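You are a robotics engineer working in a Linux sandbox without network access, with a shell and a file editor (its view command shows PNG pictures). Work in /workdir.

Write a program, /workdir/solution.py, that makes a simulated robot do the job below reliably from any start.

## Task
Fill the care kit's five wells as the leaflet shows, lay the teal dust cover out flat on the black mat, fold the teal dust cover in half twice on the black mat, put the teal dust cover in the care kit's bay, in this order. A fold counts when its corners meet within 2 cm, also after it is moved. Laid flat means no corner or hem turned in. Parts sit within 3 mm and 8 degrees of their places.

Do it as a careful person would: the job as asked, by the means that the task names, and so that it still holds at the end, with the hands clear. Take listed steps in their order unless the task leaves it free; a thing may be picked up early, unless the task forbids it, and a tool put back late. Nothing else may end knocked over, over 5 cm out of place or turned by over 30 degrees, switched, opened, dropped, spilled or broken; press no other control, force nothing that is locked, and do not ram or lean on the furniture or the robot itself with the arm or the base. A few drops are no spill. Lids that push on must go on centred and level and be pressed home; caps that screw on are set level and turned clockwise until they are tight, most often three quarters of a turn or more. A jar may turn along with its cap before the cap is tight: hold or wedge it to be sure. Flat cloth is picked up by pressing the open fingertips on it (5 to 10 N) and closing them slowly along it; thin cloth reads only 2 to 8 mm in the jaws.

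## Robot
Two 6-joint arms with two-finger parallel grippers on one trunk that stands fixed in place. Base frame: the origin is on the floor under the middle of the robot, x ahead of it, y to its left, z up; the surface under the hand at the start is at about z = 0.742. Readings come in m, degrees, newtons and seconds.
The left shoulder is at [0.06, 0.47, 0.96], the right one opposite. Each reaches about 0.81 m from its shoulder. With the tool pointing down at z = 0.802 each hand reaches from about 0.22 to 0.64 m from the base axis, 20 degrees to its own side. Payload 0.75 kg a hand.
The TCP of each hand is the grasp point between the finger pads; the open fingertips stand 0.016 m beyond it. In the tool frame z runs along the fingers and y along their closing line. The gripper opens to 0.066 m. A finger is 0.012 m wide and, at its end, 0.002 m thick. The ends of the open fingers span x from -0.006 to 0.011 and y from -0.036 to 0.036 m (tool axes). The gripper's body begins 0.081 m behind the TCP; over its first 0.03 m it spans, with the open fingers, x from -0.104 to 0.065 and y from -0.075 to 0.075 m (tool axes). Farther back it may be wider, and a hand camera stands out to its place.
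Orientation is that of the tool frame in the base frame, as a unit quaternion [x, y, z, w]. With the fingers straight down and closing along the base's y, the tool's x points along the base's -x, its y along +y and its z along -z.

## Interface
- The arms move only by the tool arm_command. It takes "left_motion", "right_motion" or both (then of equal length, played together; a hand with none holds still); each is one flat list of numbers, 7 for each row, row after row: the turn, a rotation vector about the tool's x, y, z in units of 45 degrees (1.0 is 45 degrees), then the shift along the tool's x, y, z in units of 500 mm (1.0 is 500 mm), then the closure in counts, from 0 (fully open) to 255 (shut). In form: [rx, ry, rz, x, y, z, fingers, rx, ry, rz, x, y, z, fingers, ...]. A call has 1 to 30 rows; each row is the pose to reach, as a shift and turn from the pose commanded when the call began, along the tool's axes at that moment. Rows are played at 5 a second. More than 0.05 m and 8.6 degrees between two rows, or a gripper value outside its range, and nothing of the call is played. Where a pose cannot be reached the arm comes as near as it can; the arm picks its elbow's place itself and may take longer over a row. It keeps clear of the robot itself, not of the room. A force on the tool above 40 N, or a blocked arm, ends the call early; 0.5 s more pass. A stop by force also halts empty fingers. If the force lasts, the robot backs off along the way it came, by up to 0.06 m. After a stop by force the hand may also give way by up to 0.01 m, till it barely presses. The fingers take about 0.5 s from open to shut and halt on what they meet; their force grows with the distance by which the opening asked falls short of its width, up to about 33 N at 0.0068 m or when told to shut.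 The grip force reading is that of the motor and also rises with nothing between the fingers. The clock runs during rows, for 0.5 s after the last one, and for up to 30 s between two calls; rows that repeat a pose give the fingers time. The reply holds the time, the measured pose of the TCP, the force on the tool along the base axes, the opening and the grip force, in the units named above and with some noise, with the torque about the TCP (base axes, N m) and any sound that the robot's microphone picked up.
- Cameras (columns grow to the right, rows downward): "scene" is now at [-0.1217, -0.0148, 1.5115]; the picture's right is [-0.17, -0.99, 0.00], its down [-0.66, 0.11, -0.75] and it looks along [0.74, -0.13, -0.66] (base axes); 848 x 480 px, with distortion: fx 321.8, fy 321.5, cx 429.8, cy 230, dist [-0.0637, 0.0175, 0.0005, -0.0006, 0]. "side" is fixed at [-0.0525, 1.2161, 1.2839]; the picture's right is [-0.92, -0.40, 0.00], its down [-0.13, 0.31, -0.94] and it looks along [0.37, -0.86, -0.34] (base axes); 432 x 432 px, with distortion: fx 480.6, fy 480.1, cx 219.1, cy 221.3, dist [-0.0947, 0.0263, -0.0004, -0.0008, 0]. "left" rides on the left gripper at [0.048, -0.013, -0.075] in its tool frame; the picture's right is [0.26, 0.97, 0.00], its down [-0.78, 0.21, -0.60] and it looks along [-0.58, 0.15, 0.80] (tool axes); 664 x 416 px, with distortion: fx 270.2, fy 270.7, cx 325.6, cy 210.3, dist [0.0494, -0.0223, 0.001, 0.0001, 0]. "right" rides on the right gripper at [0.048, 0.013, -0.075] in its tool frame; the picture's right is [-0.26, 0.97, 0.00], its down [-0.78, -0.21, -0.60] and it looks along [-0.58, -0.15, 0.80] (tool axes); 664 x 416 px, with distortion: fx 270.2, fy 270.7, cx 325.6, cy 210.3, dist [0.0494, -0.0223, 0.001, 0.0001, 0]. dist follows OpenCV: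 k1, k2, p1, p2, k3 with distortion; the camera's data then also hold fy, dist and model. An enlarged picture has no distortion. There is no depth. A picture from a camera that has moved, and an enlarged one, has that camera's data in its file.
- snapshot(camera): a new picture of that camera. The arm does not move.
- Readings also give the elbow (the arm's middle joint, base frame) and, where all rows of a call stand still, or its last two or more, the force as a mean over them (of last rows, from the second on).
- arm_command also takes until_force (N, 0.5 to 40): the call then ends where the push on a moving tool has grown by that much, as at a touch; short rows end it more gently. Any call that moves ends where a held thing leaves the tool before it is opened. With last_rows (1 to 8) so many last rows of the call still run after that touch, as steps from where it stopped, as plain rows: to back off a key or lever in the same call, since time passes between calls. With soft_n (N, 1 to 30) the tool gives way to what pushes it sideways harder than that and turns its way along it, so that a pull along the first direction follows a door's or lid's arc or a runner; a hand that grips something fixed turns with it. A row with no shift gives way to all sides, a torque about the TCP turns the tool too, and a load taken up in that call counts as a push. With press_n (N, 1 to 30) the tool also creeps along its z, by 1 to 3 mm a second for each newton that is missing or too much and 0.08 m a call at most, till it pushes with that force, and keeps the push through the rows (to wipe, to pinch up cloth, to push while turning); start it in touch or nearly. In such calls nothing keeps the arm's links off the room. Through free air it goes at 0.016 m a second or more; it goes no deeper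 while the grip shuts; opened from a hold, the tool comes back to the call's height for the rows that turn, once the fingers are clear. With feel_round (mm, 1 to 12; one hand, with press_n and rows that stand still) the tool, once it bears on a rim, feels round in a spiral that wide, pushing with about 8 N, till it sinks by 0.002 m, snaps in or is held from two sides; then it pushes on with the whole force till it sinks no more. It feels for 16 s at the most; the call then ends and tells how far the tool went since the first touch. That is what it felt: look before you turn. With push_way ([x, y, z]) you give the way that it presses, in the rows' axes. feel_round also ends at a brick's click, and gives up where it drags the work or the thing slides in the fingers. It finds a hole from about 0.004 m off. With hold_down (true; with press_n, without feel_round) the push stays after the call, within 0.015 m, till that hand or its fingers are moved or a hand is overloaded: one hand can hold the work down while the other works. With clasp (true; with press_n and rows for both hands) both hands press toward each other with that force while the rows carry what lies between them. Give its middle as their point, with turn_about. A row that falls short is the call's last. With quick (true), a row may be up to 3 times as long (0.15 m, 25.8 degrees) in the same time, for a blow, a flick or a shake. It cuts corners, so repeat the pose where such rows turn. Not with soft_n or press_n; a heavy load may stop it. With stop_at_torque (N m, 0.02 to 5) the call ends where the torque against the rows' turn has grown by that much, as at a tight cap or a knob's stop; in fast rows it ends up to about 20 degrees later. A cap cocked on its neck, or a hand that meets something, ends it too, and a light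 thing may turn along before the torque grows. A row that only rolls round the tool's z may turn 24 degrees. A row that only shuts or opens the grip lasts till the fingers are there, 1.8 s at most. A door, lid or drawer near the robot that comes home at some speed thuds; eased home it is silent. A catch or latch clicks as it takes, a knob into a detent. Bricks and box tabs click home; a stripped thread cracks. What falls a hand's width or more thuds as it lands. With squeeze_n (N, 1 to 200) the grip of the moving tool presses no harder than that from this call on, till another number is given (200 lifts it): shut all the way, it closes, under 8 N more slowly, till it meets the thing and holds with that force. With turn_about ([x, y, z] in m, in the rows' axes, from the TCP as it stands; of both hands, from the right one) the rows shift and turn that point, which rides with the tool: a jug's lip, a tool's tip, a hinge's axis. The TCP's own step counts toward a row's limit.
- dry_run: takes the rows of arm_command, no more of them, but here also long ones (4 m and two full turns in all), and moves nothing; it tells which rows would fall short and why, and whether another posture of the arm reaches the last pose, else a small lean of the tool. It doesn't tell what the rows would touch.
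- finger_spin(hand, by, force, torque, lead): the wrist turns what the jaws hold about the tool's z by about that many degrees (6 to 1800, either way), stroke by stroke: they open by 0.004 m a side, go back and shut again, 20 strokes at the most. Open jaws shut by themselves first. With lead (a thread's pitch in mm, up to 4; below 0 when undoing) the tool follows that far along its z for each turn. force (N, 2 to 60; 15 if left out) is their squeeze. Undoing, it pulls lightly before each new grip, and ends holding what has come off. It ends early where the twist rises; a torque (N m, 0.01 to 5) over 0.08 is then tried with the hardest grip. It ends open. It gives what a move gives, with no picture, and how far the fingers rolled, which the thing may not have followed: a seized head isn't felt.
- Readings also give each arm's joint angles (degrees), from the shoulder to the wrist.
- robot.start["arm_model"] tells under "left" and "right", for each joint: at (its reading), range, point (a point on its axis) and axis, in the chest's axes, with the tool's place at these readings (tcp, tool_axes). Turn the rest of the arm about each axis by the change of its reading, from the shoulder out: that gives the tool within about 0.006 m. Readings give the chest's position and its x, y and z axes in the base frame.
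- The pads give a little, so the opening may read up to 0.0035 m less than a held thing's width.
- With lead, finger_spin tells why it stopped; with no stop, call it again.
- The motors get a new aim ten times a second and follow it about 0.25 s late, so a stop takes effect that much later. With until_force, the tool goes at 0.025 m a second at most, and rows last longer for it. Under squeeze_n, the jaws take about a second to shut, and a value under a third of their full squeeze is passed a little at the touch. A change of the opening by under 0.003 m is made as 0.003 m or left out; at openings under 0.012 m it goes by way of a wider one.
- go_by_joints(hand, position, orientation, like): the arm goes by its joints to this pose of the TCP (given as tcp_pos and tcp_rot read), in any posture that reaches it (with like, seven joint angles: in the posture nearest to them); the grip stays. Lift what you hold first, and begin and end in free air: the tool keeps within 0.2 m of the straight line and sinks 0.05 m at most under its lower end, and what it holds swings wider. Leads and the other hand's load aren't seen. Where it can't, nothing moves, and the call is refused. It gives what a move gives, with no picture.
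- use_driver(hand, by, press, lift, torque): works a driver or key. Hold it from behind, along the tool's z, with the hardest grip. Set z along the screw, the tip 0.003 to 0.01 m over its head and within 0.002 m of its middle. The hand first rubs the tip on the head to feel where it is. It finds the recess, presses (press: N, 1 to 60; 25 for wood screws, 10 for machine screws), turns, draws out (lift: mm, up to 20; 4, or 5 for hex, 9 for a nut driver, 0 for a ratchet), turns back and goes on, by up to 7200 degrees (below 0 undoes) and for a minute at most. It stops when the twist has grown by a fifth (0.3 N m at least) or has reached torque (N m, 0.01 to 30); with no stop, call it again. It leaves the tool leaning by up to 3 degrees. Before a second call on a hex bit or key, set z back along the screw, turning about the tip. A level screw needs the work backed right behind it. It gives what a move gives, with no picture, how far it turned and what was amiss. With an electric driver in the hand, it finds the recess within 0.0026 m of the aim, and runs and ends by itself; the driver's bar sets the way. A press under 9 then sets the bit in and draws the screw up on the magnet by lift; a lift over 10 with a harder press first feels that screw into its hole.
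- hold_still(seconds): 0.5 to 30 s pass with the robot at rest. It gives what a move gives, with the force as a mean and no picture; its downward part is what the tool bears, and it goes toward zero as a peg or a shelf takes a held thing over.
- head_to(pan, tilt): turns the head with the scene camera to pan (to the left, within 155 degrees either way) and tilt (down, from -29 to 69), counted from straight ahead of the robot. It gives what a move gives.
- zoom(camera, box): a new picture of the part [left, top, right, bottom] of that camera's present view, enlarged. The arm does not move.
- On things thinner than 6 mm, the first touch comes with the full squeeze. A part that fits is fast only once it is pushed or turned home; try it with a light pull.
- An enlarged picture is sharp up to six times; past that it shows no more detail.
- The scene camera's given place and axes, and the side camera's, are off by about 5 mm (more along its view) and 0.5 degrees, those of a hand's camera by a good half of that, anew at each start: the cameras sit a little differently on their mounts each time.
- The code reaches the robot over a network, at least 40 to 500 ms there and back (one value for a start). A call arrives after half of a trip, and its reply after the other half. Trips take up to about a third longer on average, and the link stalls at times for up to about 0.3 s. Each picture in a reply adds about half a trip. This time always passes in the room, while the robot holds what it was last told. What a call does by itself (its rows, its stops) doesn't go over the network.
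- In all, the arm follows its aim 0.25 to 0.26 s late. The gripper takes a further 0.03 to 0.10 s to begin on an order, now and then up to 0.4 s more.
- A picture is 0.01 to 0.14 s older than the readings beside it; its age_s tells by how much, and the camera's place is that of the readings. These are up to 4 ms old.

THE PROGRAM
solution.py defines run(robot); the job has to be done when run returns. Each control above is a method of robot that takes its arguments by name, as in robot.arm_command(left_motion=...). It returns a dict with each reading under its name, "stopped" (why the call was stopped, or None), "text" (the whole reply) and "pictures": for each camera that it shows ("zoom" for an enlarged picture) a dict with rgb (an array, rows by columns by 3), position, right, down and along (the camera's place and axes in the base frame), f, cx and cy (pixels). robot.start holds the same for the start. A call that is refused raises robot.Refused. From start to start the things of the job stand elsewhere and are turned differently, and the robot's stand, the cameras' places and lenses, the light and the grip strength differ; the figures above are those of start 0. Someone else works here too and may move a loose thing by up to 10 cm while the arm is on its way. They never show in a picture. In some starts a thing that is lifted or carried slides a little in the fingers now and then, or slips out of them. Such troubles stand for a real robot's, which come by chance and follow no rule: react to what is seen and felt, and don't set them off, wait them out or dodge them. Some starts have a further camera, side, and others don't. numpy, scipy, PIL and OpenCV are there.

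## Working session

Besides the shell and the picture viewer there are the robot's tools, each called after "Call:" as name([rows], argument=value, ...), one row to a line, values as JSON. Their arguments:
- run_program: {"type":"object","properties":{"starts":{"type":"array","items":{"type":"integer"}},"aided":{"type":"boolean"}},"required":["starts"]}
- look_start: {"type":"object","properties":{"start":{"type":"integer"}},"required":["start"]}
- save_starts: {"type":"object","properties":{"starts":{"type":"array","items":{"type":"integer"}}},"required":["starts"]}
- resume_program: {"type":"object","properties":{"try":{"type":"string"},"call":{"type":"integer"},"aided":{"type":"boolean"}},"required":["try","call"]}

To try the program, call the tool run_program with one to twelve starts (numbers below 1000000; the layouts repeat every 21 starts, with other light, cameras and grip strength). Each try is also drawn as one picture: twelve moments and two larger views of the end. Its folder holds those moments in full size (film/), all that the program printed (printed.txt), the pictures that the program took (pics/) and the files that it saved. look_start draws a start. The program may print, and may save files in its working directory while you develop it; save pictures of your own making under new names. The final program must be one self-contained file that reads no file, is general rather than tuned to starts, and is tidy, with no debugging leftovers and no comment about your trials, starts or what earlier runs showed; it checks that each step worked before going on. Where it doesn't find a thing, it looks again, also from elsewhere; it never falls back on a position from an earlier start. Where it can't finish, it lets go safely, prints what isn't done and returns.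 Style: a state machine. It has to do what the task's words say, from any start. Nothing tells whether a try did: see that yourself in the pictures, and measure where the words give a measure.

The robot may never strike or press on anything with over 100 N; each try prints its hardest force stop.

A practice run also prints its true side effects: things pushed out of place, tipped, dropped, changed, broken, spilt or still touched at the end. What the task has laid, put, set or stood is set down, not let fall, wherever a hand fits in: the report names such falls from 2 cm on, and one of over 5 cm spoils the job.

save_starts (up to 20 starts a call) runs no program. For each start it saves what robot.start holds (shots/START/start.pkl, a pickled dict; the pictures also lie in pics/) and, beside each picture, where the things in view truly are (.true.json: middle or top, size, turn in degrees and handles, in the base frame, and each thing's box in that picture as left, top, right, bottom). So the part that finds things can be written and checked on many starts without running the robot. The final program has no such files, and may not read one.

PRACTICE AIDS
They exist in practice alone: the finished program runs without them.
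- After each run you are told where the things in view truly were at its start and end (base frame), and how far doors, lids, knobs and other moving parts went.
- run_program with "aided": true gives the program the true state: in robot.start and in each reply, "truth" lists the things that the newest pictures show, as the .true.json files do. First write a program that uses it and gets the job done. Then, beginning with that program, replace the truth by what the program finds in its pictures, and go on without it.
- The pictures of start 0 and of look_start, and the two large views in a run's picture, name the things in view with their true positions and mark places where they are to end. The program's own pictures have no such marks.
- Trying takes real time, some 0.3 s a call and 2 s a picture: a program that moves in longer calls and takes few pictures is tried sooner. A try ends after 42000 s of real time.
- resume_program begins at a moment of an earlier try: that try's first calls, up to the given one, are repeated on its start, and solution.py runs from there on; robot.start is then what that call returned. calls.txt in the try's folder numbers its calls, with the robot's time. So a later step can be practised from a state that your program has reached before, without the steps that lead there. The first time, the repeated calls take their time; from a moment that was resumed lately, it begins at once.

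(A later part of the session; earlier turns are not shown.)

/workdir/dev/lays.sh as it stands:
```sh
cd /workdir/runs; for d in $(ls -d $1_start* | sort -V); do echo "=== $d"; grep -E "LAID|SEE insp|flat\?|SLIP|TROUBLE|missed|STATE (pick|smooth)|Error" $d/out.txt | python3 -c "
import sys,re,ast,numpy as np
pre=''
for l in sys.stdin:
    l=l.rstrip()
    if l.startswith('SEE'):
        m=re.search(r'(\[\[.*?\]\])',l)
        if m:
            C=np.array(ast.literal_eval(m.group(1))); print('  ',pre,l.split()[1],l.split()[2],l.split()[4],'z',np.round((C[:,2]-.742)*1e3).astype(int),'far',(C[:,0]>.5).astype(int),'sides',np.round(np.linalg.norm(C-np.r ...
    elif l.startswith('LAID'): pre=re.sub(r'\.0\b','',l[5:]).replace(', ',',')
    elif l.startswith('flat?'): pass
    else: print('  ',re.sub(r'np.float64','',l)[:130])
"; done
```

```bash
cd /workdir/dev; sh lays.sh 085
```

```text
=== 085_start0
    inspect 15 0.18 z [ 1  2 37  1] far [1 1 0 0] sides [101 159 126 184]
   == STATE pick_up 15 t 38
   roll 0 [([-0,16,1],1.9),([2,30,20],2.3)] inspect 45 0.53 z [ 1 28  1  6] far [0 1 0 1] sides [263 388 297 426]
   a pinch missed the dust cover
    inspect 55 0.54 z [ 1 23  1  6] far [0 1 0 1] sides [268 390 297 427]
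   roll 0 [([-0,8,-6],1.9),([0,3,8],6.7)] inspect 74 0.95 z [ 1  3 28  2] far [0 1 1 0] sides [280 419 295 439]
   a pinch missed the dust cover
    inspect 84 0.95 z [ 6  2 28  1] far [0 1 1 0] sides [283 418 295 436]
=== 085_start1
    inspect 13 0.21 z [ 1  1 12  1] far [1 1 0 0] sides [ 98 197  79 189]
   == STATE pick_up 13 t 31
   SLIP the load slipped out of the fingers
   TROUBLE the left hand cannot reach [0.275 0.291 1.233]
   TROUBLE the left hand cannot reach [0.275 0.291 1.233]
   TROUBLE the left hand cannot reach [0.275 0.291 1.233]
   TROUBLE the left hand cannot reach [0.274 0.291 1.233]
   TROUBLE the left hand cannot reach [0.274 0.291 1.234]
   TROUBLE the left hand cannot reach [0.274 0.291 1.234]
   TROUBLE the left hand cannot reach [0.274 0.291 1.234]
   TROUBLE the left hand cannot reach [0.274 0.291 1.234]
   TROUBLE the left hand cannot reach [0.274 0.291 1.234]
=== 085_start2
    inspect 13 0.21 z [ 1  1 64  1] far [1 1 1 0] sides [103 122 191 200]
   == STATE pick_up 13 t 31
   a pinch missed the dust cover
    inspect 26 0.22 z [ 1  1 65  1] far [1 1 0 0] sides [103 127 188 203]
   == STATE pick_up 26 t 64
   roll 45 [([1,13,5],0.8),([2,9,-4],2.2)] inspect 54 0.45 z [ 1  1 16 29] far [0 1 0 1] sides [282 243 276 412]
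   roll 45 [([3,15,35],1.8),([-2,6,2],3.5)] inspect 71 0.97 z [13 21  1  1] far [1 0 0 1] sides [298 433 304 420]
   a pinch missed the dust cover
    inspect 81 0.94 z [11 12  1  1] far [1 0 0 1] sides [306 420 310 422]
=== 085_start3
    inspect 14 0.20 z [ 1  1 25  1] far [1 1 0 0] sides [ 89 161 135 200]
   == STATE pick_up 14 t 32
   roll 45 [([1,19,4],1.8),([-1,5,-4],1.6)] inspect 38 0.57 z [16  8  2 18] far [0 1 0 1] sides [282 426 279 397]
   SLIP the load slipped out of the fingers
   roll 45 [([1,8,17],2.5),([-1,9,19],1.8)] inspect 74 0.53 z [ 5 20  1 12] far [0 1 0 1] sides [224 419 267 367]
   == STATE pick_up 74 t 184
=== 085_start5
    inspect 14 0.21 z [ 1  1 55  1] far [1 1 0 0] sides [ 99 149 154 212]
   == STATE pick_up 14 t 33
   SLIP the load slipped out of the fingers
   TROUBLE the right hand cannot reach [ 0.272 -0.27   1.231]
   TROUBLE the right hand cannot reach [ 0.271 -0.271  1.231]
   TROUBLE the right hand cannot reach [ 0.271 -0.27   1.231]
   TROUBLE the right hand cannot reach [ 0.271 -0.271  1.231]
   TROUBLE the right hand cannot reach [ 0.271 -0.271  1.232]
   TROUBLE the right hand cannot reach [ 0.27  -0.271  1.232]
   TROUBLE the right hand cannot reach [ 0.27  -0.271  1.232]
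   TROUBLE the right hand cannot reach [ 0.27  -0.271  1.232]
   TROUBLE the right hand cannot reach [ 0.27  -0.271  1.232]
=== 085_start6
    inspect 13 0.18 z [ 1  3 67  1] far [1 1 1 0] sides [104 110 195 184]
   == STATE pick_up 13 t 31
   roll 0 [([-1,18,1],1.9),([1,11,8],1.6)] inspect 52 0.57 z [ 1 20  1  8] far [0 1 0 1] sides [292 410 297 429]
   roll 0 [([1,10,-3],1.8),([1,-4,19],1.3)] inspect 70 0.96 z [ 1  1 14  1] far [0 1 1 0] sides [314 416 299 437]
   roll 0 [([1,4,-2],0.9),([-2,9,-1],0.9)] inspect 85 0.96 z [14 16  1 23] far [1 0 0 1] sides [303 431 287 415]
=== 085_start8
    inspect 14 0.23 z [ 1  1 33  1] far [1 1 0 0] sides [107 161 142 196]
   == STATE pick_up 14 t 37
   roll 0 [([7,16,-12],2.5),([-61,17,-10],2.5)] inspect 43 0.50 z [1 2 3 9] far [0 0 0 1] sides [267 271 306 396]
   roll 0 [([1,20,2],0.6),([-6,14,3],1.5)] inspect 60 0.71 z [11  1  1 46] far [1 0 0 1] sides [261 221 260 399]
   == STATE pick_up 60 t 156
   roll 0 [([-0,10,3],2.5),([-0,2,1],0.6)] inspect 86 0.57 z [ 3 23  1  7] far [0 1 0 1] sides [302 416 267 427]
=== 085_start10
    inspect 14 0.20 z [ 6  1 37  1] far [1 1 0 0] sides [116 166 141 182]
   == STATE pick_up 14 t 34
   roll 45 [([-54,-19,-4],2.4),([-1,-1,21],1.4)] inspect 41 0.75 z [ 9 -1  1 15] far [0 0 0 1] sides [119 436 252 413]
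   roll 45 [([-2,1,-2],1.4),([-3,3,-2],1.4)] inspect 56 0.99 z [ 1 23 13 13] far [0 1 1 0] sides [298 426 296 432]
   roll 45 [([-4,11,10],2),([-20,-2,-3],2)] inspect 71 0.89 z [18  1  1 16] far [1 0 0 1] sides [257 438 244 422]
=== 085_start11
    inspect 14 0.20 z [ 1  3 52  1] far [1 1 0 0] sides [102 142 157 194]
   == STATE pick_up 14 t 34
   roll 45 [([0,15,-1],1.3),([-20,-8,-7],1.7)] inspect 42 0.56 z [ 1 11  1 29] far [0 1 0 1] sides [298 427 294 406]
   roll 45 [([10,3,29],1.8),([-7,11,3],1.8)] inspect 58 0.97 z [ 1  8 12  1] far [0 1 1 0] sides [301 425 307 436]
   roll 45 [([0,7,13],1.5),([-0,1,1],0.8)] inspect 73 0.97 z [ 5  1  1 23] far [1 0 0 1] sides [300 436 296 415]
   roll 45 [([-12,13,0],1.7),([-3,3,-1],1.4)] inspect 88 0.97 z [ 1 16 14  1] far [0 1 1 0] sides [309 423 300 436]
=== 085_start14
    inspect 15 0.21 z [ 1  1 42  1] far [1 1 0 0] sides [ 97 147 152 199]
   == STATE pick_up 15 t 39
   roll 0 [([0,13,5],2),([-4,17,-8],1.5)] inspect 39 0.56 z [1 4 1 8] far [0 1 0 1] sides [299 429 294 427]
   roll 0 [([0,9,2],2),([-1,14,0],1.8)] inspect 60 0.96 z [14  1  1 25] far [1 0 0 1] sides [310 438 296 411]
   roll 0 [([-0,6,-1],1.1),([-0,6,15],0.7)] inspect 75 0.94 z [ 4 13  6  1] far [0 1 1 0] sides [296 409 313 436]
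   roll 0 [([-1,10,2],2),([0,1,0],1.1)] inspect 90 0.95 z [ 8  1  3 27] far [1 0 0 1] sides [266 437 297 421]
=== 085_start15
    inspect 15 0.20 z [ 1  1 37  1] far [0 1 0 0] sides [ 94 168 114 205]
   == STATE pick_up 15 t 40
   a pinch missed the dust cover
    inspect 24 0.21 z [ 1  1 37  1] far [0 1 0 0] sides [ 94 168 117 209]
   == STATE pick_up 24 t 76
   roll 45 [([-15,-17,4],2.6),([-1,4,-4],2.1)] inspect 51 0.55 z [ 1 21  2 15] far [0 1 0 1] sides [210 382 273 401]
   roll 45 [([-9,8,-3],2.3),([10,-2,38],1.8)] inspect 68 0.97 z [31  1  1 11] far [1 0 0 1] sides [281 435 315 421]
   a pinch missed the dust cover
    inspect 78 0.97 z [ 5  1  8 11] far [1 0 0 1] sides [313 417 314 431]
=== 085_start16
    inspect 15 0.20 z [ 1  7 38  1] far [1 1 0 0] sides [100 162 117 195]
   == STATE pick_up 15 t 38
   roll 0 [([-0,13,-3],1.9),([0,14,-4],2.7)] inspect 42 0.56 z [ 5  8  1 11] far [0 1 0 1] sides [290 416 293 410]
   roll 0 [([-0,11,12],1.9),([-0,9,3],1.6)] inspect 63 0.97 z [5 1 1 2] far [1 0 0 1] sides [311 438 299 422]
   roll 0 [([-1,-0,2],0.8),([0,8,9],1.1)] inspect 78 0.96 z [ 7 19 14 13] far [0 1 1 0] sides [308 422 286 432]
   a pinch missed the dust cover
```

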